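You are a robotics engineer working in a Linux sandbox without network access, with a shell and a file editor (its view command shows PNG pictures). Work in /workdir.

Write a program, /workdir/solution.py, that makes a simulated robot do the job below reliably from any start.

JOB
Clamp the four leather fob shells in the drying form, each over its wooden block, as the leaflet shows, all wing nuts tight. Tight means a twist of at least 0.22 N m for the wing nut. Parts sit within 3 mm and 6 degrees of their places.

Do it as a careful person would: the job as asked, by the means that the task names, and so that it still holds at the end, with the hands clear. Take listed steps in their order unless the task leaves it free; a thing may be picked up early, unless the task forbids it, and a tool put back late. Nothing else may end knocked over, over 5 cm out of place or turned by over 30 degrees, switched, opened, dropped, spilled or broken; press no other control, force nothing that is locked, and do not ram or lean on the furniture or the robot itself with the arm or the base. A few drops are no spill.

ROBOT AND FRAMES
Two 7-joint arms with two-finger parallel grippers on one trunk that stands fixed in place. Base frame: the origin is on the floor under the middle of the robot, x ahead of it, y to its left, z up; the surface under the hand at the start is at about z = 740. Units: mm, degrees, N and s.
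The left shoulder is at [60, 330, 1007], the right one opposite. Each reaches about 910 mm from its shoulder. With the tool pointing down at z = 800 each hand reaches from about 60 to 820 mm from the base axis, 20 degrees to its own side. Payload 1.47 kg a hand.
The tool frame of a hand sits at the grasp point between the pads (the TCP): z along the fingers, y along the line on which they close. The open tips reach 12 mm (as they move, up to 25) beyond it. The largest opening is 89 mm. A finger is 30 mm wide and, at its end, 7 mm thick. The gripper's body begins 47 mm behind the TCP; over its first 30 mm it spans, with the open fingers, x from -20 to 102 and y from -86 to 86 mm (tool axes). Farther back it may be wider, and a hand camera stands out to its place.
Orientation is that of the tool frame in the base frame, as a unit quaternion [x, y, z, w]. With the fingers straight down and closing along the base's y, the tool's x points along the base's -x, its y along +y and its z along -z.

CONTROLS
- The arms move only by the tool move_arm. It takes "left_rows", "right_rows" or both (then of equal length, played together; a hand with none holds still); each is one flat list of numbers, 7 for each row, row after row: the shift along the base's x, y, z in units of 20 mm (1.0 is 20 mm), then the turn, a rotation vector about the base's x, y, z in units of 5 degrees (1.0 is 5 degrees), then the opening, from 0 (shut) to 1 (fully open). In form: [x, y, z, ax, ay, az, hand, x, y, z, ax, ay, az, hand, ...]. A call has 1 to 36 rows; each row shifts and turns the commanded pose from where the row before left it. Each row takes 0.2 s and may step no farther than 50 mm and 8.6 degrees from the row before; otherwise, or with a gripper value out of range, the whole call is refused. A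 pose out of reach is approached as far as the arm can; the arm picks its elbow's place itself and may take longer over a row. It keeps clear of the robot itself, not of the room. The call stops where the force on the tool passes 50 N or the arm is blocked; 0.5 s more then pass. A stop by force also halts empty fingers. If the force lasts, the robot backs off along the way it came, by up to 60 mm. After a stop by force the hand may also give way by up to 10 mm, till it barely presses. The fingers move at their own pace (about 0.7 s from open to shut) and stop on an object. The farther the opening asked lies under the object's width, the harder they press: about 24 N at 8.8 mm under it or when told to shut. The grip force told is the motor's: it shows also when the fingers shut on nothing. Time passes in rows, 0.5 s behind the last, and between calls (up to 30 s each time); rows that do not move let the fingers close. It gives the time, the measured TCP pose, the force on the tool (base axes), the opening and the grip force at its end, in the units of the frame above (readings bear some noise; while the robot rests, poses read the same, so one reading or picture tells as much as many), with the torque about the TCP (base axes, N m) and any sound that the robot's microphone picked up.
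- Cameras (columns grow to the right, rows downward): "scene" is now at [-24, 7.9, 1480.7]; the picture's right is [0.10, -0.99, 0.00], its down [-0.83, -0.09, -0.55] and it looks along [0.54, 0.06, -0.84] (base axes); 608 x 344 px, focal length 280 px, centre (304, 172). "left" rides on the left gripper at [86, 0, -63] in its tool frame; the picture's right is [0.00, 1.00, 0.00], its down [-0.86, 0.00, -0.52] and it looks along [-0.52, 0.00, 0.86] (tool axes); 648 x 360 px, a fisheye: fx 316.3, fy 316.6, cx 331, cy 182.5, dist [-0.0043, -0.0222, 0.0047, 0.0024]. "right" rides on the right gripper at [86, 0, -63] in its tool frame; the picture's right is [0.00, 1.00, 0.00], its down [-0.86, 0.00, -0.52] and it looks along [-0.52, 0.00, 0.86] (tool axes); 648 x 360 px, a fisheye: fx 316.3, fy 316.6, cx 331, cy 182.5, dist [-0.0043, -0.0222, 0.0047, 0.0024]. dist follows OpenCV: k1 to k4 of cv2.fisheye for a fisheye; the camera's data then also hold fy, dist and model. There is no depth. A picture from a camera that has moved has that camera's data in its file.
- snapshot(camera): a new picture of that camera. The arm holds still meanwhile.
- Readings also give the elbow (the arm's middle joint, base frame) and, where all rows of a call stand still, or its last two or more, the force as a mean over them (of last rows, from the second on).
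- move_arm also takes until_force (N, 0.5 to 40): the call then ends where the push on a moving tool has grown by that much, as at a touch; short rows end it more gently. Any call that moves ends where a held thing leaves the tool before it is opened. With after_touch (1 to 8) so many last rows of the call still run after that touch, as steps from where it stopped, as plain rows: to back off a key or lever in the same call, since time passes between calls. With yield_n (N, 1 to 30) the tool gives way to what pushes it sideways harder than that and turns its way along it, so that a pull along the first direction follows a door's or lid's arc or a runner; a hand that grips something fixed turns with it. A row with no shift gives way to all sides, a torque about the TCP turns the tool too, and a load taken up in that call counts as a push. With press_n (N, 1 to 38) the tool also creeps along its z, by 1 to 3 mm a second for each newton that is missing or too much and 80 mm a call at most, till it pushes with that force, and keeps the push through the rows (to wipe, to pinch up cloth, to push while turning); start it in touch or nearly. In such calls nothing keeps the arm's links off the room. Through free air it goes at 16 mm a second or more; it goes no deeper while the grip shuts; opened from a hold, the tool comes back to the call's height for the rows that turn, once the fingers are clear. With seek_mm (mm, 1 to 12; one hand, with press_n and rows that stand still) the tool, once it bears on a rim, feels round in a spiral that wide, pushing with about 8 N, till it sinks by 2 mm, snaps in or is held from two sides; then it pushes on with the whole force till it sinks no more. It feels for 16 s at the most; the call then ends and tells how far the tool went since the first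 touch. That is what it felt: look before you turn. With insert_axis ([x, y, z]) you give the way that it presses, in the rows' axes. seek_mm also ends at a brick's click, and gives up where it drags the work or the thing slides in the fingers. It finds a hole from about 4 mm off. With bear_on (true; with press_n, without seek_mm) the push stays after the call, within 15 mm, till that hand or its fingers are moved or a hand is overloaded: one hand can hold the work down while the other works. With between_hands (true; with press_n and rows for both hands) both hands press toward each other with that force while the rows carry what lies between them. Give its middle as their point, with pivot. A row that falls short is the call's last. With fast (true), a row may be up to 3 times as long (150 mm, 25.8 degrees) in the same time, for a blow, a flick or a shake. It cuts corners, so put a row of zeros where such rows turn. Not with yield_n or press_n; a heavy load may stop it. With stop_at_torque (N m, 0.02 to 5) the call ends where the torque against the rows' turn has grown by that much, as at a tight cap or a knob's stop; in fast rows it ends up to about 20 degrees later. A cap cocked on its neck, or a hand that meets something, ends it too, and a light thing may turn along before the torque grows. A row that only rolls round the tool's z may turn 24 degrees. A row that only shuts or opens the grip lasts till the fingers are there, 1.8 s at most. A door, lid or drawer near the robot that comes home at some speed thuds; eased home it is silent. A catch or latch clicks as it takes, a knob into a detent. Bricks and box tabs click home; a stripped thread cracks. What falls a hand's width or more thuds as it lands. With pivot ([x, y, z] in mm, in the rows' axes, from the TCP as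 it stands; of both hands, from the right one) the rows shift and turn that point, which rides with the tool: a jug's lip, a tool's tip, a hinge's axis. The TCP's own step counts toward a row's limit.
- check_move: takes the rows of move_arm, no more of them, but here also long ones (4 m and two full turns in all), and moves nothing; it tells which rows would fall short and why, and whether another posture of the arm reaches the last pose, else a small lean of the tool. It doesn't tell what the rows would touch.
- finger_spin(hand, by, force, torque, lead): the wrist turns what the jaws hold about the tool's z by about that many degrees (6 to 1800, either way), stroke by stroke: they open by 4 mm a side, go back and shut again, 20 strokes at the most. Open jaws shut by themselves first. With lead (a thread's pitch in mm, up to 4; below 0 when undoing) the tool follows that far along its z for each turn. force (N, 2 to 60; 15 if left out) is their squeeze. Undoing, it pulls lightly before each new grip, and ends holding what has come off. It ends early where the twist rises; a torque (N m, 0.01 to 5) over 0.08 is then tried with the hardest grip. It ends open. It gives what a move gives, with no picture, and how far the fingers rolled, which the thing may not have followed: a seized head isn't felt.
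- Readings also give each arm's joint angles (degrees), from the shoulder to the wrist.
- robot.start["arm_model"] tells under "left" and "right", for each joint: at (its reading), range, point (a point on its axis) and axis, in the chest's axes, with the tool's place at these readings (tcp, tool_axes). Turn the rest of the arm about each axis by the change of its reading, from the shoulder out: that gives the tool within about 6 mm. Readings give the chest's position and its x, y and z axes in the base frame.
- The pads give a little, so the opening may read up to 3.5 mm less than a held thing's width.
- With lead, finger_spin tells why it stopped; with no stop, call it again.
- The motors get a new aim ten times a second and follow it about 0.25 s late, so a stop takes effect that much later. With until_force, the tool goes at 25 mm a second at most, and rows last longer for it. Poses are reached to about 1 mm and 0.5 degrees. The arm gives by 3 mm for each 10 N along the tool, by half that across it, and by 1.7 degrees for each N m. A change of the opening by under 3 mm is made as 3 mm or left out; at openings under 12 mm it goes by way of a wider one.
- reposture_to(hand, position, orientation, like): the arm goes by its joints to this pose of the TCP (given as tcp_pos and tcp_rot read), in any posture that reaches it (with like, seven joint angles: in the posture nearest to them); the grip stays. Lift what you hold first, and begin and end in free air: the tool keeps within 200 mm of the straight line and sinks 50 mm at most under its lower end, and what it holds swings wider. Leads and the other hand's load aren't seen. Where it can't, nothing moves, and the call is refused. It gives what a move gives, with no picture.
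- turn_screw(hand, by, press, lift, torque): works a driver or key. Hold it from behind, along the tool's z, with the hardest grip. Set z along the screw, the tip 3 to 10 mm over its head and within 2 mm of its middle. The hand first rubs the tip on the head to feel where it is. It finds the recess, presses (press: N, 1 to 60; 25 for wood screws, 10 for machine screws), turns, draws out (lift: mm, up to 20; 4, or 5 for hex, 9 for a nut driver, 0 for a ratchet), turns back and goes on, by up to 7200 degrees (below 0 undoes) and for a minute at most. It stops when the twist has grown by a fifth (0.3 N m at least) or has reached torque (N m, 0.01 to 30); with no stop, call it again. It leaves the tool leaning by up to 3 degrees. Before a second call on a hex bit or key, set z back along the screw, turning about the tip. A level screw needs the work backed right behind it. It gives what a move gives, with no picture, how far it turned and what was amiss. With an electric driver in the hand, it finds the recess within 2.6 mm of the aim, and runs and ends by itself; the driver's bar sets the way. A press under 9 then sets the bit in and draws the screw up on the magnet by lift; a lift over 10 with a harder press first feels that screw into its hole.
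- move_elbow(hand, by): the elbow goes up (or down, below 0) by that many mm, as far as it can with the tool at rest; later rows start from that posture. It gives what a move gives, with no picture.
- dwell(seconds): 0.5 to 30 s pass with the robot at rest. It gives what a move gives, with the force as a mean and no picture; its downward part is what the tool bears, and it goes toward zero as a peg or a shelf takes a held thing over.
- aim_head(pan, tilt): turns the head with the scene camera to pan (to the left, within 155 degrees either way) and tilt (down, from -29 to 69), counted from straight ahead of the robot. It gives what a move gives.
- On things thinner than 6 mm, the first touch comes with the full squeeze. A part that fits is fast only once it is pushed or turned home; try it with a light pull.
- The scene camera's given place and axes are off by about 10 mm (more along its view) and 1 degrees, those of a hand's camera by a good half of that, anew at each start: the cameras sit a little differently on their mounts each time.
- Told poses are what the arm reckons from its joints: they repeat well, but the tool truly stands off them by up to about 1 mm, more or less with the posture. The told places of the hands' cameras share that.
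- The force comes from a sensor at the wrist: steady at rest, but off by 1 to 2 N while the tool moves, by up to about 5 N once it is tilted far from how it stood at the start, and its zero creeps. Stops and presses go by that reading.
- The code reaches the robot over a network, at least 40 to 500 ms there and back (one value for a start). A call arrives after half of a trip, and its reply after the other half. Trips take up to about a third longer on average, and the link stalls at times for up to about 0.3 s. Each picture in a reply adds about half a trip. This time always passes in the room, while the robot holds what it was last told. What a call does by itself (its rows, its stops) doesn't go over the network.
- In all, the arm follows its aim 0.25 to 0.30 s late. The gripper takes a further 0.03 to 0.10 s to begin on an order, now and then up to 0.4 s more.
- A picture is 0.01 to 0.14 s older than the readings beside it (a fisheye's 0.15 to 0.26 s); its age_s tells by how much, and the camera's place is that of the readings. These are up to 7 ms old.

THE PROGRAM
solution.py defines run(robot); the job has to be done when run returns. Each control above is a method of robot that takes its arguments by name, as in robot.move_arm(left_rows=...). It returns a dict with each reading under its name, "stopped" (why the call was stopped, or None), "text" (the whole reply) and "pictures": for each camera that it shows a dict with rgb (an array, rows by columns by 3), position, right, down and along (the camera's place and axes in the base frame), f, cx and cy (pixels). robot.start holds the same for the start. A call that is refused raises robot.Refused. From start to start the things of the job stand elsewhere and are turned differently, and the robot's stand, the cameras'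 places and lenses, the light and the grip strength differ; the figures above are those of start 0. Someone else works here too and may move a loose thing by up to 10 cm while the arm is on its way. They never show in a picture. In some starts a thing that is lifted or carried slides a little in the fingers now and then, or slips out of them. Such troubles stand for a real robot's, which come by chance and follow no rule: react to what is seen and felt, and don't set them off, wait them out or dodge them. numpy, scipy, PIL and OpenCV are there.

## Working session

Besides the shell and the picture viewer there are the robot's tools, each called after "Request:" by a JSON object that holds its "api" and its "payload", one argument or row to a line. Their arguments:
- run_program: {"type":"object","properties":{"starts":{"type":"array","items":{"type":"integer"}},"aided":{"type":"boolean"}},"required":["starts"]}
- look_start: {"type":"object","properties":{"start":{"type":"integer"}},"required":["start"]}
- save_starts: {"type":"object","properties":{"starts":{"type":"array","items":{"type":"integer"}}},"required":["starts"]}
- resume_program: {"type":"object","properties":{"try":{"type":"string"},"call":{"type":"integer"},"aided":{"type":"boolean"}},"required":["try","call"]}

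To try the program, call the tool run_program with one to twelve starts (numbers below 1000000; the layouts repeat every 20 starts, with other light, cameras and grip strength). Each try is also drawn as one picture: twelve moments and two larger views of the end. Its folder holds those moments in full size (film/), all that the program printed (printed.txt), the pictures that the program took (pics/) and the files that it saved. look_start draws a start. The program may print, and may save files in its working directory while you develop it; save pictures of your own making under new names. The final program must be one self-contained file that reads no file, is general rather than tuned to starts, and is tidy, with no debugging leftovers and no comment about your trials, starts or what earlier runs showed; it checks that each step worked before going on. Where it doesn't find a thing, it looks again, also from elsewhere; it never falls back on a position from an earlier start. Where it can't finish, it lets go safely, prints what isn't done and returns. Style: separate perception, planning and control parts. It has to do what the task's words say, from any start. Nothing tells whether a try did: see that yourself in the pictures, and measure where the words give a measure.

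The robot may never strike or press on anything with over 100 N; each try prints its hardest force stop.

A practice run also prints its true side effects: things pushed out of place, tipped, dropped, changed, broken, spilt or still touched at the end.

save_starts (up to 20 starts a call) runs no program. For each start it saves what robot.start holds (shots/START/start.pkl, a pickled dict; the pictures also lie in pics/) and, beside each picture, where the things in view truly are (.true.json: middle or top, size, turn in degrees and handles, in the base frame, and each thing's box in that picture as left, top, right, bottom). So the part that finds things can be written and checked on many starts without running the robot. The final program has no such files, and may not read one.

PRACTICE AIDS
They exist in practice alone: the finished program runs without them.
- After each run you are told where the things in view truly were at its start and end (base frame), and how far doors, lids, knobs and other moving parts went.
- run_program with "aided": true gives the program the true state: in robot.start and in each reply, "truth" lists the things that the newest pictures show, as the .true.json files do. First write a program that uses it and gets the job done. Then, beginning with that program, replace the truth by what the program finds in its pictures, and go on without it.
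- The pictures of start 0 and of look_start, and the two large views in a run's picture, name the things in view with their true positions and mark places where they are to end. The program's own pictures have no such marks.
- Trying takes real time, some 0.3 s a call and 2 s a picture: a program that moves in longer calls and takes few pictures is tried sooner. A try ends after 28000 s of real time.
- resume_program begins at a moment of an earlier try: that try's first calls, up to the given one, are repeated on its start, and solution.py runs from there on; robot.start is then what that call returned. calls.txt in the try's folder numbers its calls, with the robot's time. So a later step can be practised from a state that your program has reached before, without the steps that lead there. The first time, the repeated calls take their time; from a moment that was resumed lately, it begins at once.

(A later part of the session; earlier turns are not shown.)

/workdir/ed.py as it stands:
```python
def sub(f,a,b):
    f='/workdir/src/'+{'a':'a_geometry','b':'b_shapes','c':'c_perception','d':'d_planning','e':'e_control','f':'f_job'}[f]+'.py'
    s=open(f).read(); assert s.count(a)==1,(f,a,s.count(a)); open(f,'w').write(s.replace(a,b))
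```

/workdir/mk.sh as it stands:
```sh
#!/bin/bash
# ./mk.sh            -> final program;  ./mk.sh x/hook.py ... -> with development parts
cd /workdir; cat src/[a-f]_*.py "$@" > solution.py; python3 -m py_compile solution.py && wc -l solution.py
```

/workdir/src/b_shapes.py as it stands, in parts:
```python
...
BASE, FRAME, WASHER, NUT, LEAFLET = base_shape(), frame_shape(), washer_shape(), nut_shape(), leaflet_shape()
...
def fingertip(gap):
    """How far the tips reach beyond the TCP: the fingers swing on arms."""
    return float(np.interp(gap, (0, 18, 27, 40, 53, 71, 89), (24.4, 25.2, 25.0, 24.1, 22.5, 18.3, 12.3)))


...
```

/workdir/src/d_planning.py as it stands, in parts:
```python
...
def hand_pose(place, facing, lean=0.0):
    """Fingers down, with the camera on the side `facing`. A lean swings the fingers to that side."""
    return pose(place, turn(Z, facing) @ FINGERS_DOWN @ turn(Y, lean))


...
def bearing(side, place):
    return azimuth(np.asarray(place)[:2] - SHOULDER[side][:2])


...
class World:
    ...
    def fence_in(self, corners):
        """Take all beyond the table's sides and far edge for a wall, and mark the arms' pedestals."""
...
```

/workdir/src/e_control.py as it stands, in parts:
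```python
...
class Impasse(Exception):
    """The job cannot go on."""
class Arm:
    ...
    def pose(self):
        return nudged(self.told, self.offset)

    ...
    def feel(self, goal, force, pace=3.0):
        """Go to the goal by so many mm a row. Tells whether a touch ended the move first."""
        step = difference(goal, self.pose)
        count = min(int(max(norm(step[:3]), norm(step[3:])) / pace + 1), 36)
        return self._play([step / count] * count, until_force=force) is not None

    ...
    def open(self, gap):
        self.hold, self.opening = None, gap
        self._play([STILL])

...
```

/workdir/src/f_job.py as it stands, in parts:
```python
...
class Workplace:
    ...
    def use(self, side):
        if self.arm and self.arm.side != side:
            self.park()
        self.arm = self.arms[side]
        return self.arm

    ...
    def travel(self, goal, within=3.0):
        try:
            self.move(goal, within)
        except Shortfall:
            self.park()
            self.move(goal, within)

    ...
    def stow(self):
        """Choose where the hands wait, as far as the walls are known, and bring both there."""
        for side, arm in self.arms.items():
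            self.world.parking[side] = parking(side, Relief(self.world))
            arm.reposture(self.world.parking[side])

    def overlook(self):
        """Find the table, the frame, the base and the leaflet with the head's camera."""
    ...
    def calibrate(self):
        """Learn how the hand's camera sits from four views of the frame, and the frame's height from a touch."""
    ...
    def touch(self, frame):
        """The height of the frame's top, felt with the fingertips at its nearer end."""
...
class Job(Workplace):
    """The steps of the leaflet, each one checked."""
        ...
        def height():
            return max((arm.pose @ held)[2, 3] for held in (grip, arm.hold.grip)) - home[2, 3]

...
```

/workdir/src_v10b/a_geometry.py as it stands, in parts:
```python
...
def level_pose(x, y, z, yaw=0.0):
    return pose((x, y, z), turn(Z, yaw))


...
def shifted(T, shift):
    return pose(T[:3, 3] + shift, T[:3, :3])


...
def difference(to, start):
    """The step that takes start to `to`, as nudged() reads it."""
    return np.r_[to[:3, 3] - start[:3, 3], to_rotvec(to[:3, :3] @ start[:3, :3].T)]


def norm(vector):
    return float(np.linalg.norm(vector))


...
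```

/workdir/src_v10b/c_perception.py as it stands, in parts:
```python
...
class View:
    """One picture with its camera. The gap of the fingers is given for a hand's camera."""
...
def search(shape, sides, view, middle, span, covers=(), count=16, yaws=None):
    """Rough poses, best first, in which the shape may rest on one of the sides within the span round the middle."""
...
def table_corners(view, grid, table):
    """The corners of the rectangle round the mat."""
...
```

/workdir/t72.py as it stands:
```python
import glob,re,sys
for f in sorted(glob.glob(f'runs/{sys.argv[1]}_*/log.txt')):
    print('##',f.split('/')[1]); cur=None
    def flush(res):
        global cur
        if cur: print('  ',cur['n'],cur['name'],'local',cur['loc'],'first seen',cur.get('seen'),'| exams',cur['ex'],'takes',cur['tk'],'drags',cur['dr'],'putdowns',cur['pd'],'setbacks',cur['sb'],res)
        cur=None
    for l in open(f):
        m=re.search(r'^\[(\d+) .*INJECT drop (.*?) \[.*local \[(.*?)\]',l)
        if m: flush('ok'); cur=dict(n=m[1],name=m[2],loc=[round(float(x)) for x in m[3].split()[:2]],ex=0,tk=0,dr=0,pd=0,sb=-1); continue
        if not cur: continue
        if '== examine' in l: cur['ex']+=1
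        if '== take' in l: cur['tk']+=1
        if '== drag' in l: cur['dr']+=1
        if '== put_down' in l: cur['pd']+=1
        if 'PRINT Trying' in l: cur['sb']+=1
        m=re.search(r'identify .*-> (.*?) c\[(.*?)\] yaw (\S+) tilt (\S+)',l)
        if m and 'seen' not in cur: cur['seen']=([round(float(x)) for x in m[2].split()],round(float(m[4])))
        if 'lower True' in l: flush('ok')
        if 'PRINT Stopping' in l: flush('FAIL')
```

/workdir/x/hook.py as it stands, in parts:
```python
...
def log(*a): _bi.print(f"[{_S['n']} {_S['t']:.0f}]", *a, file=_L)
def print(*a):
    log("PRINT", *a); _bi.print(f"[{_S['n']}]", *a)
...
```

```bash
cd /workdir && python3 t72.py 026 | cut -c1-200; for f in runs/026_*/log.txt; do echo $f; grep -A6 "== drag" $f | grep "until_force\|press_n" | sed -E 's/ T \[.*sw -?[0-9]+//; s/stopped in row.*changed.*/TOUCH/' | cut -c1-150 | head -12; done
```

```text
## 026_start2001
   89 square block local [-343, 156] first seen ([281, 102, 754], 12) | exams 1 takes 1 drags 0 putdowns 0 setbacks 0 ok
## 026_start2003
   86 square block local [-531, -110] first seen ([424, 320, 753], 1) | exams 1 takes 1 drags 0 putdowns 0 setbacks 0 ok
   124 oval block local [-533, -66] first seen ([528, 506, 747], 1) | exams 1 takes 1 drags 0 putdowns 0 setbacks 0 ok
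   226 oval shell local [-536, -109] first seen ([496, 513, 749], 178) | exams 3 takes 3 drags 0 putdowns 2 setbacks 0 ok
   331 square shell local [-534, -195] first seen ([401, 562, 750], 178) | exams 2 takes 2 drags 0 putdowns 1 setbacks 0 ok
   407 washer local [28, 99] first seen ([691, 27, 741], 1) | exams 1 takes 1 drags 0 putdowns 0 setbacks 0 ok
   444 washer local [111, -84] first seen ([466, -55, 741], 1) | exams 1 takes 1 drags 0 putdowns 0 setbacks 0 ok
   487 washer local [23, -77] first seen ([447, 55, 743], 2) | exams 1 takes 1 drags 0 putdowns 0 setbacks 0 ok
   532 washer local [-36, -120] first seen ([461, 95, 743], 1) | exams 1 takes 1 drags 0 putdowns 0 setbacks 0 ok
   574 wing nut local [63, 47] first seen ([715, -15, 747], 90) | exams 7 takes 3 drags 2 putdowns 2 setbacks 0 ok
   653 wing nut local [-12, 89] first seen ([702, 87, 748], 90) | exams 3 takes 3 drags 0 putdowns 2 setbacks 0 ok
   725 wing nut local [68, 84] first seen ([690, -15, 747], 120) | exams 4 takes 3 drags 1 putdowns 2 setbacks 0 ok
   789 wing nut local [-143, 81] first seen ([701, 174, 748], 120) | exams 4 takes 4 drags 0 putdowns 3 setbacks 0 ok
   907 wing nut local [144, -41] first seen ([528, -141, 748], 91) | exams 3 takes 3 drags 0 putdowns 2 setbacks 0 ok
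   959 wing nut local [-64, -71] first seen ([501, 92, 752], 2) | exams 3 takes 2 drags 0 putdowns 1 setbacks 1 ok
   1051 wing nut local [49, 107] first seen ([669, -11, 747], 93) | exams 2 takes 2 drags 0 putdowns 1 setbacks 0 ok
   1092 wing nut local [-96, 32] first seen ([614, 146, 782], 16) | exams 1 takes 1 drags 0 putdowns 0 setbacks 0 ok
## 026_start2011
   99 oval block local [-531, -117] first seen ([673, 378, 748], 0) | exams 1 takes 1 drags 0 putdowns 0 setbacks 0 ok
   203 square block local [-532, -119] first seen ([428, 553, 748], 179) | exams 5 takes 5 drags 0 putdowns 4 setbacks 0 ok
   294 oval shell local [-335, 243] first seen ([704, 403, 749], 178) | exams 2 takes 2 drags 0 putdowns 1 setbacks 0 ok
   349 square shell local [-286, 50] first seen ([557, 312, 749], 179) | exams 2 takes 2 drags 0 putdowns 1 setbacks 0 ok
   544 washer local [0, 116] first seen ([583, 52, 742], 1) | exams 1 takes 1 drags 0 putdowns 0 setbacks 0 ok
   585 washer local [187, -3] first seen ([437, -116, 742], 1) | exams 1 takes 1 drags 0 putdowns 0 setbacks 0 ok
   630 washer local [92, 125] first seen ([621, -63, 742], 0) | exams 1 takes 1 drags 0 putdowns 0 setbacks 0 ok
   674 washer local [31, -53] first seen ([413, 19, 774], 14) | exams 2 takes 2 drags 0 putdowns 0 setbacks 1 ok
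   751 wing nut local [117, 90] first seen ([612, -122, 748], 90) | exams 5 takes 3 drags 1 putdowns 2 setbacks 0 ok
   825 wing nut local [29, 95] first seen ([583, 40, 748], 91) | exams 3 takes 3 drags 0 putdowns 2 setbacks 0 ok
   901 wing nut local [145, 118] first seen ([586, -27, 748], 91) | exams 2 takes 2 drags 0 putdowns 1 setbacks 0 ok
   938 wing nut local [-118, -96] first seen ([383, 171, 752], 2) | exams 1 takes 1 drags 0 putdowns 0 setbacks 0 ok
   979 wing nut local [-45, -108] first seen ([349, 73, 748], 88) | exams 2 takes 2 drags 0 putdowns 1 setbacks 0 ok
   1018 wing nut local [187, 122] first seen ([636, -133, 748], 89) | exams 7 takes 3 drags 3 putdowns 2 setbacks 1 ok
   1142 wing nut local [-38, 121] first seen ([616, 29, 748], 91) | exams 4 takes 4 drags 0 putdowns 3 setbacks 1 ok
   1211 wing nut local [106, 117] first seen ([631, -89, 747], 120) | exams 3 takes 2 drags 1 putdowns 1 setbacks 1 ok
## 026_start2018
   64 oval block local [-548, -78] first seen ([662, 361, 748], 0) | exams 1 takes 1 drags 0 putdowns 0 setbacks 0 ok
   104 square block local [522, 134] first seen ([465, 260, 753], 1) | exams 1 takes 1 drags 0 putdowns 0 setbacks 0 ok
   316 oval shell local [-550, -82] first seen ([466, 513, 750], 177) | exams 4 takes 3 drags 0 putdowns 2 setbacks 0 ok
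   388 square shell local [-392, -130] first seen ([408, 361, 755], 180) | exams 3 takes 2 drags 0 putdowns 1 setbacks 0 ok
   467 washer local [141, 124] first seen ([663, -137, 741], 1) | exams 1 takes 1 drags 0 putdowns 0 setbacks 0 ok
   512 washer local [45, 81] first seen ([639, -40, 743], 3) | exams 3 takes 2 drags 0 putdowns 0 setbacks 1 ok
   583 washer local [-180, 10] first seen ([520, 159, 742], 1) | exams 1 takes 1 drags 0 putdowns 0 setbacks 0 ok
   617 washer local [178, 108] first seen ([648, -176, 742], 1) | exams 2 takes 1 drags 1 putdowns 0 setbacks 0 ok
   690 wing nut local [131, 98] first seen ([703, -240, 748], 90) | exams 2 takes 2 drags 0 putdowns 1 setbacks 0 ok
   723 wing nut local [-20, 95] first seen ([622, 27, 750], 1) | exams 2 takes 1 drags 1 putdowns 0 setbacks 1 ok
   788 wing nut local [-123, -123] first seen ([362, 108, 751], 178) | exams 3 takes 3 drags 0 putdowns 2 setbacks 0 ok
   833 wing nut local [44, 130] first seen ([688, -338, 751], 1) | exams 2 takes 1 drags 0 putdowns 0 setbacks 1 ok
   894 wing nut local [36, 113] first seen ([662, 85, 747], 90) | exams 4 takes 3 drags 1 putdowns 2 setbacks 0 ok
   955 wing nut local [-122, 115] first seen ([648, 84, 748], 91) | exams 3 takes 3 drags 0 putdowns 2 setbacks 0 ok
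runs/026_start2001/log.txt
runs/026_start2003/log.txt
[590 1013]    . move_arm r 9 {'until_force': 3} [714.9 -19.7 785.1] tw 49.7 ln 24.6 gap 5.6 F [-0.3, -0.5, -0.2] TOUCH
[591 1017]    . move_arm r 19 {'press_n': 4} [704.1 -61.3 768.7] tw 52.4 ln 25.0 gap 5.6 F [-0.2, 2.3, 3.8] 
[605 1053]    . move_arm r 7 {'until_force': 3} [715.2 -14.2 784.7] tw -130.5 ln 20.1 gap 5.3 F [-0.9, -1.2, 2.3] 
[606 1054]    . move_arm r 8 {'until_force': 3} [715.4 -14.3 784.8] tw -130.4 ln 20.1 gap 5.3 F [0.1, -0.4, 0.5] TOUCH
[607 1058]    . move_arm r 14 {'press_n': 4} [699.3 -40.7 778.6] tw -129.3 ln 20.2 gap 4.7 F [-0.6, -0.4, 3.1] 
[741 1334]    . move_arm r 6 {'until_force': 3} [693.6 -10.5 788. ] tw 33.3 ln 24.8 gap 5.3 F [-0.7, -0.4, -0.7] 
[742 1335]    . move_arm r 7 {'until_force': 3} [693.7  -9.6 785.5] tw 33.1 ln 25.3 gap 9.9 F [-0.5, -0.7, -0.5] TOUCH
[743 1339]    . move_arm r 18 {'press_n': 4} [736.4 -20.5 783.7] tw 35.6 ln 25.5 gap 4.0 F [-2.2, 0.1, 3.5] 
runs/026_start2011/log.txt
[765 1572]    . move_arm r 9 {'until_force': 3} [ 617.  -117.8  785. ] tw -51.1 ln 24.9 gap 4.4 F [-1.5, 0.4, 1.6] 
[766 1573]    . move_arm r 7 {'until_force': 3} [ 616.3 -117.3  785.2] tw -51.0 ln 24.9 gap 4.0 F [-1.2, 0.8, -0.2] TOUCH
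[767 1578]    . move_arm r 19 {'press_n': 4} [606.1 -74.6 769. ] tw -55.3 ln 24.9 gap 3.6 F [-1.4, -0.4, 2.6] 
[1037 2221]    . move_arm l 5 {'until_force': 3} [ 633.8 -131.3  785.1] tw 38.8 ln 25.2 gap 5.5 F [-0.9, -0.9, 0.7] 
[1038 2223]    . move_arm l 8 {'until_force': 3} [ 633.8 -130.9  785. ] tw 38.7 ln 25.1 gap 5.5 F [-0.5, -0.9, 0.5] TOUCH
[1048 2248]    . move_arm r 5 {'until_force': 3} [ 634.  -134.2  785.8] tw -48.8 ln 25.0 gap 4.0 F [-1.6, 0.6, 0.2] 
[1049 2250]    . move_arm r 7 {'until_force': 3} [ 634.4 -133.9  785.1] tw -48.8 ln 24.9 gap 4.4 F [-1.8, 0.4, 0.6] TOUCH
[1070 2318]    . move_arm r 7 {'until_force': 3} [ 633.1 -128.6  781.5] tw 145.6 ln 0.3 gap 4.0 F [-1.5, 0.4, 0.0] 
[1071 2320]    . move_arm r 7 {'until_force': 3} [ 633.6 -128.4  781.3] tw 145.6 ln 0.3 gap 4.0 F [-2.0, 0.2, 1.2] TOUCH
[1072 2324]    . move_arm r 19 {'press_n': 4} [ 596.3 -106.9  781.2] tw 142.5 ln 0.3 gap 0.0 F [-0.4, -0.3, 3.6] 
[1226 2709]    . move_arm l 6 {'until_force': 3} [635.7 -85.9 784.4] tw -129.1 ln 0.3 gap 4.0 F [-0.9, -0.7, -0.8] 
[1227 2711]    . move_arm l 7 {'until_force': 3} [636.6 -85.7 783.3] tw -129.2 ln 0.5 gap 5.5 F [-1.0, -0.6, -0.8] TOUCH
runs/026_start2018/log.txt
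[629 1168]    . move_arm r 12 {'until_force': 3} [ 650.1 -176.5  772.5] tw -44.5 ln 25.0 gap 4.5 F [-0.3, -0.5, 0.4] 
[630 1170]    . move_arm r 7 {'until_force': 3} [ 649.6 -175.8  772.4] tw -44.6 ln 25.0 gap 0.0 F [0.0, -0.5, 0.1] TOUCH
[631 1173]    . move_arm r 10 {'press_n': 4} [ 667.3 -165.7  772.1] tw -44.9 ln 24.7 gap 0.0 F [-1.5, -1.6, 5.0] 
[739 1385]    . move_arm r 5 {'until_force': 3} [627.1  26.9 790.6] tw 117.9 ln 19.9 gap 5.1 F [0.1, -0.4, 0.0] 
[740 1387]    . move_arm r 8 {'until_force': 3} [626.6  26.7 784.8] tw 117.8 ln 20.0 gap 3.5 F [0.1, -0.7, 0.8] TOUCH
[741 1392]    . move_arm r 19 {'press_n': 4} [658.5  -5.6 778.7] tw 121.5 ln 19.8 gap 0.0 F [-1.1, 0.3, 3.3] 
[913 1757]    . move_arm l 8 {'until_force': 3} [657.8  81.8 780.5] tw -127.2 ln 0.3 gap 5.1 F [-0.8, -0.1, -0.2] 
[914 1758]    . move_arm l 7 {'until_force': 3} [658.1  82.1 779.8] tw -127.6 ln 0.1 gap 3.8 F [-0.7, 0.0, 1.2] TOUCH
[915 1762]    . move_arm l 19 {'press_n': 4} [636.7 118.5 779.5] tw -130.0 ln 0.2 gap 3.8 F [0.0, -1.6, 4.5] 
```

```bash
cd /workdir && cp src_v10b/* src/ && python3 - <<'E'
from ed import sub
sub('e','''    def feel(self, goal, force):
        """Go slowly to the goal. Tells whether a touch ended the move first."""
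        step = difference(goal, self.pose)
        count = min(int(max(norm(step[:3]), norm(step[3:])) / 3 + 1), 36)''','''    def feel(self, goal, force, pace=3.0):
        """Go to the goal by so many mm a row. Tells whether a touch ended the move first."""
        step = difference(goal, self.pose)
        count = min(int(max(norm(step[:3]), norm(step[3:])) / pace + 1), 36)''')
sub('f','''felt with shut fingers at its nearer end."""''','''felt with the fingertips at its nearer end."""''')
sub('f','''        tool = hand_pose(spot + Z * fingertip(0), bearing(arm.side, spot) + 60)
        arm.opening = 0
        self.travel(shifted(tool, 14 * Z))
        if not arm.feel(shifted(tool, -8 * Z), 4):''','''        tool = hand_pose(spot + Z * fingertip(TOUCH_GAP), bearing(arm.side, spot) + 60)
        arm.opening = TOUCH_GAP
        self.travel(shifted(tool, 14 * Z))
        if not arm.feel(shifted(tool, -8 * Z), 4, pace=1.5):''')
sub('f','height = arm.pose[2, 3] - fingertip(0)','height = arm.pose[2, 3] - fingertip(arm.gap)')
sub('f','ATTEMPTS = 36\n','TOUCH_GAP = 24.0  # Of the fingers, when their tips feel for a height.\nATTEMPTS = 36\n')
E
cat > x/touchtest.py <<'E'


# ---- practice only: repeat the calibration touch at several openings ----
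def _do(j):
    global TOUCH_GAP
    j.world.fence_in(table_corners(View(j.robot.start["pictures"]["scene"], j.head), j.world.grid, j.world.table))
    j.stow(); j.overlook(); j.stow()
    for side in ("right", "left"):
        TOUCH_GAP = 24.0
        j.use(side); j.calibrate()
        frame = next(p for p in j.world.loose if p.shape is FRAME)
        for gap in (0.0, 24.0, 36.0):
            TOUCH_GAP = gap
            for k in range(6):
                log("TT", side, gap, "%.2f" % j.touch(frame.pose @ level_pose(0, 3 * k - 8, 0)))
    raise Impasse("test over")
Job.do = _do
E
./mk.sh x/hook.py x/touchtest.py
```

```text
2426 solution.py
```

Request:
{"api": "run_program", "payload": {
  "starts": [2001,2010,2011,2018,2003,2016],
  "aided": true
}}

```text
start 2001: the program ran to its end; ended at 340 s after 182 calls; force stops 0; side effects: none; picture: runs/027_start2001/film.png
truly, at the start (base frame, mm): drying form base middle [480.0, -104.0, 762.0], turned -86.0 degrees; oval form block middle [343.0, 160.0, 753.0], turned 84.0 degrees; square form block middle [280.0, 101.0, 752.0], turned -82.0 degrees; square form block middle [420.0, 121.0, 753.0], turned 32.0 degrees; oval form block middle [538.0, 115.0, 752.0], turned 178.0 degrees; oval leather shell middle [416.0, 275.0, 755.0], turned 90.0 degrees; square leather shell middle [489.0, 275.0, 755.0], turned -90.0 degrees; square leather shell middle [343.0, 275.0, 755.0], turned -90.0 degrees; oval leather shell middle [269.0, 241.0, 755.0], turned 91.0 degrees; clamp frame middle [285.0, -88.0, 759.0], turned -94.0 degrees; brass washer middle [284.0, -340.0, 756.0], turned 90.0 degrees; brass washer middle [348.0, -340.0, 756.0], turned 90.0 degrees; brass washer middle [412.0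, -340.0, 756.0], turned 90.0 degrees; brass washer middle [476.0, -340.0, 756.0], turned 90.0 degrees; wing nut middle [396.0, -518.0, 748.0], turned -151.0 degrees; wing nut middle [348.0, -410.0, 757.0], turned 82.0 degrees
truly, at the end (base frame, mm): drying form base middle [480.0, -104.0, 762.0], turned -86.0 degrees; oval form block middle [343.0, 160.0, 753.0], turned 84.0 degrees; square form block middle [280.0, 101.0, 752.0], turned -82.0 degrees; square form block middle [420.0, 121.0, 753.0], turned 32.0 degrees; oval form block middle [538.0, 115.0, 752.0], turned 178.0 degrees; oval leather shell middle [416.0, 275.0, 755.0], turned 90.0 degrees; square leather shell middle [489.0, 275.0, 755.0], turned -90.0 degrees; square leather shell middle [343.0, 275.0, 755.0], turned -90.0 degrees; oval leather shell middle [269.0, 241.0, 755.0], turned 91.0 degrees; clamp frame middle [287.0, -87.0, 759.0], turned -94.0 degrees; brass washer middle [284.0, -340.0, 756.0], turned 90.0 degrees; brass washer middle [348.0, -340.0, 756.0], turned 90.0 degrees; brass washer middle [412.0, -340.0, 756.0], turned 90.0 degrees; brass washer middle [476.0, -340.0, 756.0], turned 90.0 degrees; wing nut middle [396.0, -518.0, 748.0], turned -151.0 degrees; wing nut middle [348.0, -410.0, 757.0], turned 82.0 degrees
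[180] Stopping, as test over.
[182] Not done: 4 of 4 blocks not fitted.
[182] Not done: 4 of 4 shells not fitted.
[182] Not done: 1 of 1 frame not fitted.
[182] Not done: 4 of 4 washers not fitted.
[182] Not done: 4 of 4 wing nuts not fitted.
[182] Not done: 4 of 4 wing nuts not tightened.

start 2010: the program ran to its end; ended at 374 s after 183 calls; force stops 0; side effects: none; picture: runs/027_start2010/film.png
truly, at the start (base frame, mm): drying form base middle [598.0, -59.0, 762.0], turned -88.0 degrees; oval form block middle [439.0, 158.0, 753.0], turned -40.0 degrees; square form block middle [454.0, 446.0, 747.0], turned 4.0 degrees; square form block middle [514.0, 206.0, 753.0], turned -89.0 degrees; oval form block middle [629.0, 153.0, 752.0], turned -84.0 degrees; oval leather shell middle [516.0, 322.0, 755.0], turned 89.0 degrees; square leather shell middle [613.0, 333.0, 755.0], turned -53.0 degrees; square leather shell middle [443.0, 323.0, 755.0], turned -91.0 degrees; oval leather shell middle [317.0, 258.0, 753.0], turned 50.0 degrees; clamp frame middle [385.0, -21.0, 759.0], turned -92.0 degrees; brass washer middle [384.0, -290.0, 756.0], turned 90.0 degrees; brass washer middle [448.0, -290.0, 756.0], turned 90.0 degrees; brass washer middle [512.0, -290.0, 756.0], turned 90.0 degrees; brass washer middle [576.0, -290.0, 756.0], turned 90.0 degrees; wing nut middle [307.0, -316.0, 748.0], turned -164.0 degrees; wing nut middle [448.0, -360.0, 757.0], turned 82.0 degrees
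truly, at the end (base frame, mm): drying form base middle [598.0, -59.0, 762.0], turned -88.0 degrees; oval form block middle [439.0, 158.0, 753.0], turned -40.0 degrees; square form block middle [454.0, 446.0, 747.0], turned 4.0 degrees; square form block middle [514.0, 206.0, 753.0], turned -89.0 degrees; oval form block middle [629.0, 153.0, 752.0], turned -84.0 degrees; oval leather shell middle [516.0, 322.0, 755.0], turned 89.0 degrees; square leather shell middle [613.0, 333.0, 755.0], turned -53.0 degrees; square leather shell middle [443.0, 323.0, 755.0], turned -91.0 degrees; oval leather shell middle [317.0, 258.0, 753.0], turned 50.0 degrees; clamp frame middle [388.0, -21.0, 759.0], turned -92.0 degrees; brass washer middle [384.0, -290.0, 756.0], turned 90.0 degrees; brass washer middle [448.0, -290.0, 756.0], turned 90.0 degrees; brass washer middle [512.0, -290.0, 756.0], turned 90.0 degrees; brass washer middle [576.0, -290.0, 756.0], turned 90.0 degrees; wing nut middle [307.0, -316.0, 748.0], turned -164.0 degrees; wing nut middle [448.0, -360.0, 757.0], turned 82.0 degrees
[181] Stopping, as test over.
[183] Not done: 4 of 4 blocks not fitted.
[183] Not done: 4 of 4 shells not fitted.
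[183] Not done: 1 of 1 frame not fitted.
[183] Not done: 4 of 4 washers not fitted.
[183] Not done: 4 of 4 wing nuts not fitted.
[183] Not done: 4 of 4 wing nuts not tightened.

start 2011: the program ran to its end; ended at 390 s after 184 calls; force stops 0; side effects: none; picture: runs/027_start2011/film.png
truly, at the start (base frame, mm): drying form base middle [471.0, 45.0, 762.0], turned -94.0 degrees; oval form block middle [345.0, 283.0, 753.0], turned 179.0 degrees; square form block middle [259.0, 333.0, 753.0], turned -82.0 degrees; square form block middle [414.0, 296.0, 753.0], turned -91.0 degrees; oval form block middle [674.0, 378.0, 747.0], turned -69.0 degrees; oval leather shell middle [420.0, 411.0, 755.0], turned 87.0 degrees; square leather shell middle [540.0, 319.0, 753.0], turned 175.0 degrees; square leather shell middle [347.0, 414.0, 755.0], turned -93.0 degrees; oval leather shell middle [246.0, 490.0, 753.0], turned 106.0 degrees; clamp frame middle [298.0, 84.0, 759.0], turned -88.0 degrees; brass washer middle [284.0, -190.0, 756.0], turned 90.0 degrees; brass washer middle [348.0, -190.0, 756.0], turned 90.0 degrees; brass washer middle [412.0, -190.0, 756.0], turned 90.0 degrees; brass washer middle [476.0, -190.0, 756.0], turned 90.0 degrees; wing nut middle [272.0, -92.0, 748.0], turned 0.0 degrees; wing nut middle [348.0, -260.0, 757.0], turned 82.0 degrees
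truly, at the end (base frame, mm): drying form base middle [471.0, 45.0, 762.0], turned -94.0 degrees; oval form block middle [345.0, 283.0, 753.0], turned 179.0 degrees; square form block middle [259.0, 333.0, 753.0], turned -82.0 degrees; square form block middle [414.0, 296.0, 753.0], turned -91.0 degrees; oval form block middle [674.0, 378.0, 747.0], turned -69.0 degrees; oval leather shell middle [420.0, 411.0, 755.0], turned 87.0 degrees; square leather shell middle [540.0, 319.0, 753.0], turned 175.0 degrees; square leather shell middle [347.0, 414.0, 755.0], turned -93.0 degrees; oval leather shell middle [246.0, 490.0, 753.0], turned 106.0 degrees; clamp frame middle [300.0, 81.0, 759.0], turned -86.0 degrees; brass washer middle [284.0, -190.0, 756.0], turned 90.0 degrees; brass washer middle [348.0, -190.0, 756.0], turned 90.0 degrees; brass washer middle [412.0, -190.0, 756.0], turned 90.0 degrees; brass washer middle [476.0, -190.0, 756.0], turned 90.0 degrees; wing nut middle [272.0, -92.0, 748.0], turned 0.0 degrees; wing nut middle [348.0, -260.0, 757.0], turned 82.0 degrees
[182] Stopping, as test over.
[184] Not done: 4 of 4 blocks not fitted.
[184] Not done: 4 of 4 shells not fitted.
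[184] Not done: 1 of 1 frame not fitted.
[184] Not done: 4 of 4 washers not fitted.
[184] Not done: 4 of 4 wing nuts not fitted.
[184] Not done: 4 of 4 wing nuts not tightened.

start 2018: the program ran to its end; ended at 371 s after 181 calls; force stops 0; side effects: none; picture: runs/027_start2018/film.png
truly, at the start (base frame, mm): drying form base middle [536.0, -4.0, 762.0], turned -88.0 degrees; oval form block middle [432.0, 185.0, 750.0], turned -156.0 degrees; square form block middle [326.0, 164.0, 747.0], turned 10.0 degrees; square form block middle [466.0, 260.0, 753.0], turned -88.0 degrees; oval form block middle [663.0, 361.0, 747.0], turned -2.0 degrees; oval leather shell middle [466.0, 375.0, 755.0], turned 90.0 degrees; square leather shell middle [593.0, 268.0, 753.0], turned 91.0 degrees; square leather shell middle [393.0, 375.0, 755.0], turned -90.0 degrees; oval leather shell middle [271.0, 337.0, 753.0], turned 15.0 degrees; clamp frame middle [353.0, -8.0, 759.0], turned -86.0 degrees; brass washer middle [332.0, -256.0, 756.0], turned 97.0 degrees; brass washer middle [395.0, -249.0, 756.0], turned 97.0 degrees; brass washer middle [459.0, -241.0, 756.0], turned 97.0 degrees; brass washer middle [522.0, -234.0, 756.0], turned 97.0 degrees; wing nut middle [577.0, -383.0, 748.0], turned -161.0 degrees; wing nut middle [403.0, -318.0, 757.0], turned 89.0 degrees
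truly, at the end (base frame, mm): drying form base middle [536.0, -4.0, 762.0], turned -88.0 degrees; oval form block middle [432.0, 185.0, 750.0], turned -156.0 degrees; square form block middle [326.0, 164.0, 747.0], turned 10.0 degrees; square form block middle [466.0, 260.0, 753.0], turned -88.0 degrees; oval form block middle [663.0, 361.0, 747.0], turned -2.0 degrees; oval leather shell middle [466.0, 375.0, 755.0], turned 90.0 degrees; square leather shell middle [593.0, 268.0, 753.0], turned 91.0 degrees; square leather shell middle [393.0, 375.0, 755.0], turned -90.0 degrees; oval leather shell middle [271.0, 337.0, 753.0], turned 15.0 degrees; clamp frame middle [354.0, -7.0, 759.0], turned -87.0 degrees; brass washer middle [332.0, -256.0, 756.0], turned 97.0 degrees; brass washer middle [395.0, -249.0, 756.0], turned 97.0 degrees; brass washer middle [459.0, -241.0, 756.0], turned 97.0 degrees; brass washer middle [522.0, -234.0, 756.0], turned 97.0 degrees; wing nut middle [577.0, -383.0, 748.0], turned -161.0 degrees; wing nut middle [403.0, -318.0, 757.0], turned 89.0 degrees
[179] Stopping, as test over.
[181] Not done: 4 of 4 blocks not fitted.
[181] Not done: 4 of 4 shells not fitted.
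[181] Not done: 1 of 1 frame not fitted.
[181] Not done: 4 of 4 washers not fitted.
[181] Not done: 4 of 4 wing nuts not fitted.
[181] Not done: 4 of 4 wing nuts not tightened.

start 2003: the program ran to its end; ended at 354 s after 183 calls; force stops 0; side effects: none; picture: runs/027_start2003/film.png
truly, at the start (base frame, mm): drying form base middle [590.0, 53.0, 762.0], turned -89.0 degrees; oval form block middle [457.0, 236.0, 751.0], turned 171.0 degrees; square form block middle [424.0, 320.0, 753.0], turned -20.0 degrees; square form block middle [525.0, 306.0, 753.0], turned -85.0 degrees; oval form block middle [593.0, 284.0, 753.0], turned 152.0 degrees; oval leather shell middle [518.0, 421.0, 755.0], turned 93.0 degrees; square leather shell middle [715.0, 415.0, 749.0], turned 8.0 degrees; square leather shell middle [445.0, 417.0, 755.0], turned -87.0 degrees; oval leather shell middle [373.0, 413.0, 755.0], turned -87.0 degrees; clamp frame middle [381.0, 60.0, 759.0], turned -84.0 degrees; brass washer middle [384.0, -190.0, 756.0], turned 90.0 degrees; brass washer middle [448.0, -190.0, 756.0], turned 90.0 degrees; brass washer middle [512.0, -190.0, 756.0], turned 90.0 degrees; brass washer middle [576.0, -190.0, 756.0], turned 90.0 degrees; wing nut middle [440.0, -343.0, 748.0], turned -121.0 degrees; wing nut middle [448.0, -260.0, 757.0], turned 82.0 degrees
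truly, at the end (base frame, mm): drying form base middle [590.0, 53.0, 762.0], turned -89.0 degrees; oval form block middle [457.0, 236.0, 751.0], turned 171.0 degrees; square form block middle [424.0, 320.0, 753.0], turned -20.0 degrees; square form block middle [525.0, 306.0, 753.0], turned -85.0 degrees; oval form block middle [593.0, 284.0, 753.0], turned 152.0 degrees; oval leather shell middle [518.0, 421.0, 755.0], turned 93.0 degrees; square leather shell middle [715.0, 415.0, 749.0], turned 8.0 degrees; square leather shell middle [445.0, 417.0, 755.0], turned -87.0 degrees; oval leather shell middle [373.0, 413.0, 755.0], turned -87.0 degrees; clamp frame middle [384.0, 59.0, 759.0], turned -83.0 degrees; brass washer middle [384.0, -190.0, 756.0], turned 90.0 degrees; brass washer middle [448.0, -190.0, 756.0], turned 90.0 degrees; brass washer middle [512.0, -190.0, 756.0], turned 90.0 degrees; brass washer middle [576.0, -190.0, 756.0], turned 90.0 degrees; wing nut middle [440.0, -343.0, 748.0], turned -121.0 degrees; wing nut middle [448.0, -260.0, 757.0], turned 82.0 degrees
[181] Stopping, as test over.
[183] Not done: 4 of 4 blocks not fitted.
[183] Not done: 4 of 4 shells not fitted.
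[183] Not done: 1 of 1 frame not fitted.
[183] Not done: 4 of 4 washers not fitted.
[183] Not done: 4 of 4 wing nuts not fitted.
[183] Not done: 4 of 4 wing nuts not tightened.

start 2016: the program ran to its end; ended at 345 s after 185 calls; force stops 0; side effects: none; picture: runs/027_start2016/film.png
truly, at the start (base frame, mm): drying form base middle [522.0, 77.0, 762.0], turned -92.0 degrees; oval form block middle [412.0, 258.0, 753.0], turned 100.0 degrees; square form block middle [274.0, 267.0, 752.0], turned -75.0 degrees; square form block middle [467.0, 310.0, 753.0], turned -88.0 degrees; oval form block middle [550.0, 258.0, 753.0], turned 45.0 degrees; oval leather shell middle [467.0, 425.0, 755.0], turned 90.0 degrees; square leather shell middle [557.0, 359.0, 755.0], turned 21.0 degrees; square leather shell middle [394.0, 425.0, 755.0], turned -90.0 degrees; oval leather shell middle [272.0, 409.0, 754.0], turned 153.0 degrees; clamp frame middle [327.0, 82.0, 759.0], turned -86.0 degrees; brass washer middle [334.0, -190.0, 756.0], turned 90.0 degrees; brass washer middle [398.0, -190.0, 756.0], turned 90.0 degrees; brass washer middle [462.0, -190.0, 756.0], turned 90.0 degrees; brass washer middle [526.0, -190.0, 756.0], turned 90.0 degrees; wing nut middle [338.0, -83.0, 748.0], turned 17.0 degrees; wing nut middle [398.0, -260.0, 757.0], turned 82.0 degrees
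truly, at the end (base frame, mm): drying form base middle [522.0, 77.0, 762.0], turned -92.0 degrees; oval form block middle [412.0, 258.0, 753.0], turned 100.0 degrees; square form block middle [274.0, 267.0, 752.0], turned -75.0 degrees; square form block middle [467.0, 310.0, 753.0], turned -88.0 degrees; oval form block middle [550.0, 258.0, 753.0], turned 45.0 degrees; oval leather shell middle [467.0, 425.0, 755.0], turned 90.0 degrees; square leather shell middle [557.0, 359.0, 755.0], turned 21.0 degrees; square leather shell middle [394.0, 425.0, 755.0], turned -90.0 degrees; oval leather shell middle [272.0, 409.0, 754.0], turned 153.0 degrees; clamp frame middle [326.0, 83.0, 759.0], turned -83.0 degrees; brass washer middle [334.0, -190.0, 756.0], turned 90.0 degrees; brass washer middle [398.0, -190.0, 756.0], turned 90.0 degrees; brass washer middle [462.0, -190.0, 756.0], turned 90.0 degrees; brass washer middle [526.0, -190.0, 756.0], turned 90.0 degrees; wing nut middle [338.0, -83.0, 748.0], turned 17.0 degrees; wing nut middle [398.0, -260.0, 757.0], turned 82.0 degrees
[183] Stopping, as test over.
[185] Not done: 4 of 4 blocks not fitted.
[185] Not done: 4 of 4 shells not fitted.
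[185] Not done: 1 of 1 frame not fitted.
[185] Not done: 4 of 4 washers not fitted.
[185] Not done: 4 of 4 wing nuts not fitted.
[185] Not done: 4 of 4 wing nuts not tightened.
```

```bash
cd /workdir && cat > t95.py <<'E'
import glob,re,collections,numpy as np
R=collections.defaultdict(list); J=collections.defaultdict(list); cal=collections.defaultdict(list)
for f in sorted(glob.glob('runs/027_*/log.txt')):
    gaps=[]; F=[]; per=collections.defaultdict(list)
    for l in open(f):
        m=re.search(r'\. move_arm (\w) (\d+) (\{.*?\})? ?\[(.*?)\] tw (\S+) ln (\S+) gap (\S+) F \[(.*?)\]',l)
        if m: gaps.append(float(m[7])); F.append([float(x) for x in m[8].split(',')])
        m=re.search(r'TT (\w+) (\S+) (\S+)',l)
        if m:
            R[m[1],m[2]].append(float(m[3])); J[m[2]].append(np.ptp(gaps[-4:-1])); per[m[1],m[2]].append(float(m[3]))
    print(f.split('/')[1],{k[0][0]+k[1]:(round(np.mean(v),2),round(np.std(v),2)) for k,v in per.items()})
for k,v in R.items(): print(k,len(v),np.mean(v).round(2),np.std(v).round(2),min(v),max(v))
for k,v in J.items(): print(k,'jumps',np.round(sorted(v)[-6:],1))
E
python3 t95.py
```

```text
027_start2001 {'r0.0': (np.float64(748.92), np.float64(0.16)), 'r24.0': (np.float64(749.14), np.float64(0.07)), 'r36.0': (np.float64(749.15), np.float64(0.07)), 'l0.0': (np.float64(750.7), np.float64(0.08)), 'l24.0': (np.float64(750.73), np.float64(0.17)), 'l36.0': (np.float64(750.88), np.float64(0.08))}
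027_start2003 {'r0.0': (np.float64(749.02), np.float64(0.11)), 'r24.0': (np.float64(749.37), np.float64(0.1)), 'r36.0': (np.float64(749.46), np.float64(0.12)), 'l0.0': (np.float64(749.96), np.float64(0.09)), 'l24.0': (np.float64(750.18), np.float64(0.11)), 'l36.0': (np.float64(750.18), np.float64(0.08))}
027_start2010 {'r0.0': (np.float64(749.25), np.float64(0.08)), 'r24.0': (np.float64(749.37), np.float64(0.11)), 'r36.0': (np.float64(749.47), np.float64(0.06)), 'l0.0': (np.float64(750.67), np.float64(0.09)), 'l24.0': (np.float64(750.78), np.float64(0.16)), 'l36.0': (np.float64(750.82), np.float64(0.1))}
027_start2011 {'r0.0': (np.float64(749.63), np.float64(0.07)), 'r24.0': (np.float64(749.77), np.float64(0.16)), 'r36.0': (np.float64(749.73), np.float64(0.1)), 'l0.0': (np.float64(750.18), np.float64(0.12)), 'l24.0': (np.float64(750.4), np.float64(0.04)), 'l36.0': (np.float64(750.39), np.float64(0.07))}
027_start2016 {'r0.0': (np.float64(748.62), np.float64(0.08)), 'r24.0': (np.float64(748.73), np.float64(0.07)), 'r36.0': (np.float64(748.84), np.float64(0.16)), 'l0.0': (np.float64(750.31), np.float64(0.11)), 'l24.0': (np.float64(750.35), np.float64(0.12)), 'l36.0': (np.float64(750.37), np.float64(0.07))}
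027_start2018 {'r0.0': (np.float64(749.66), np.float64(0.13)), 'r24.0': (np.float64(749.91), np.float64(0.1)), 'r36.0': (np.float64(749.8), np.float64(0.08)), 'l0.0': (np.float64(749.31), np.float64(0.19)), 'l24.0': (np.float64(749.42), np.float64(0.18)), 'l36.0': (np.float64(749.51), np.float64(0.14))}
('right', '0.0') 36 749.18 0.39 748.52 749.86
('right', '24.0') 36 749.38 0.4 748.67 750.09
('right', '36.0') 36 749.41 0.35 748.57 749.92
('left', '0.0') 36 750.19 0.49 748.99 750.85
('left', '24.0') 36 750.31 0.47 749.22 751.08
('left', '36.0') 36 750.36 0.46 749.3 750.97
0.0 jumps [0. 0. 0. 0. 0. 0.]
24.0 jumps [0.6 0.6 0.6 0.6 0.6 0.6]
36.0 jumps [0.6 0.7 0.7 0.7 0.7 0.7]
```

```bash
cd /workdir && rm -rf src_v11 && cp -r src src_v11 && ./mk.sh && (python3 -m pyflakes solution.py 2>&1 | head); grep -n "open(\|import \|print(" solution.py | grep -v "arm.open\|self.open\|def open" ; awk 'length>120{print FNR}' solution.py; grep -n -i "start [0-9]\|trial\|debug\|todo\|earlier run" solution.py; md5sum solution.py
```

```text
2326 solution.py
python3.13: No module named pyflakes
7:import contextlib
8:import copy
9:import functools
10:import itertools
11:from dataclasses import dataclass
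13:import cv2
14:import numpy as np
15:from scipy.spatial.transform import Rotation
1933:                print(f"Trying again, as {setback}.")
2206:                print(f"Trying again, as {setback}.")
2309:            print(f"The hands may not be clear, as {trouble}.")
2313:                print(f"Not done: {missing} of {len(places)} {name} not fitted.")
2315:            print(f"Not done: {len(STUDS) - len(self.tight)} of {len(STUDS)} wing nuts not tightened.")
2322:        print("The shells are clamped and all wing nuts are tight.")
2324:        print(f"Stopping, as {trouble}.")
4aa3533cfdaa362570ad8a95e115ca82  solution.py
```

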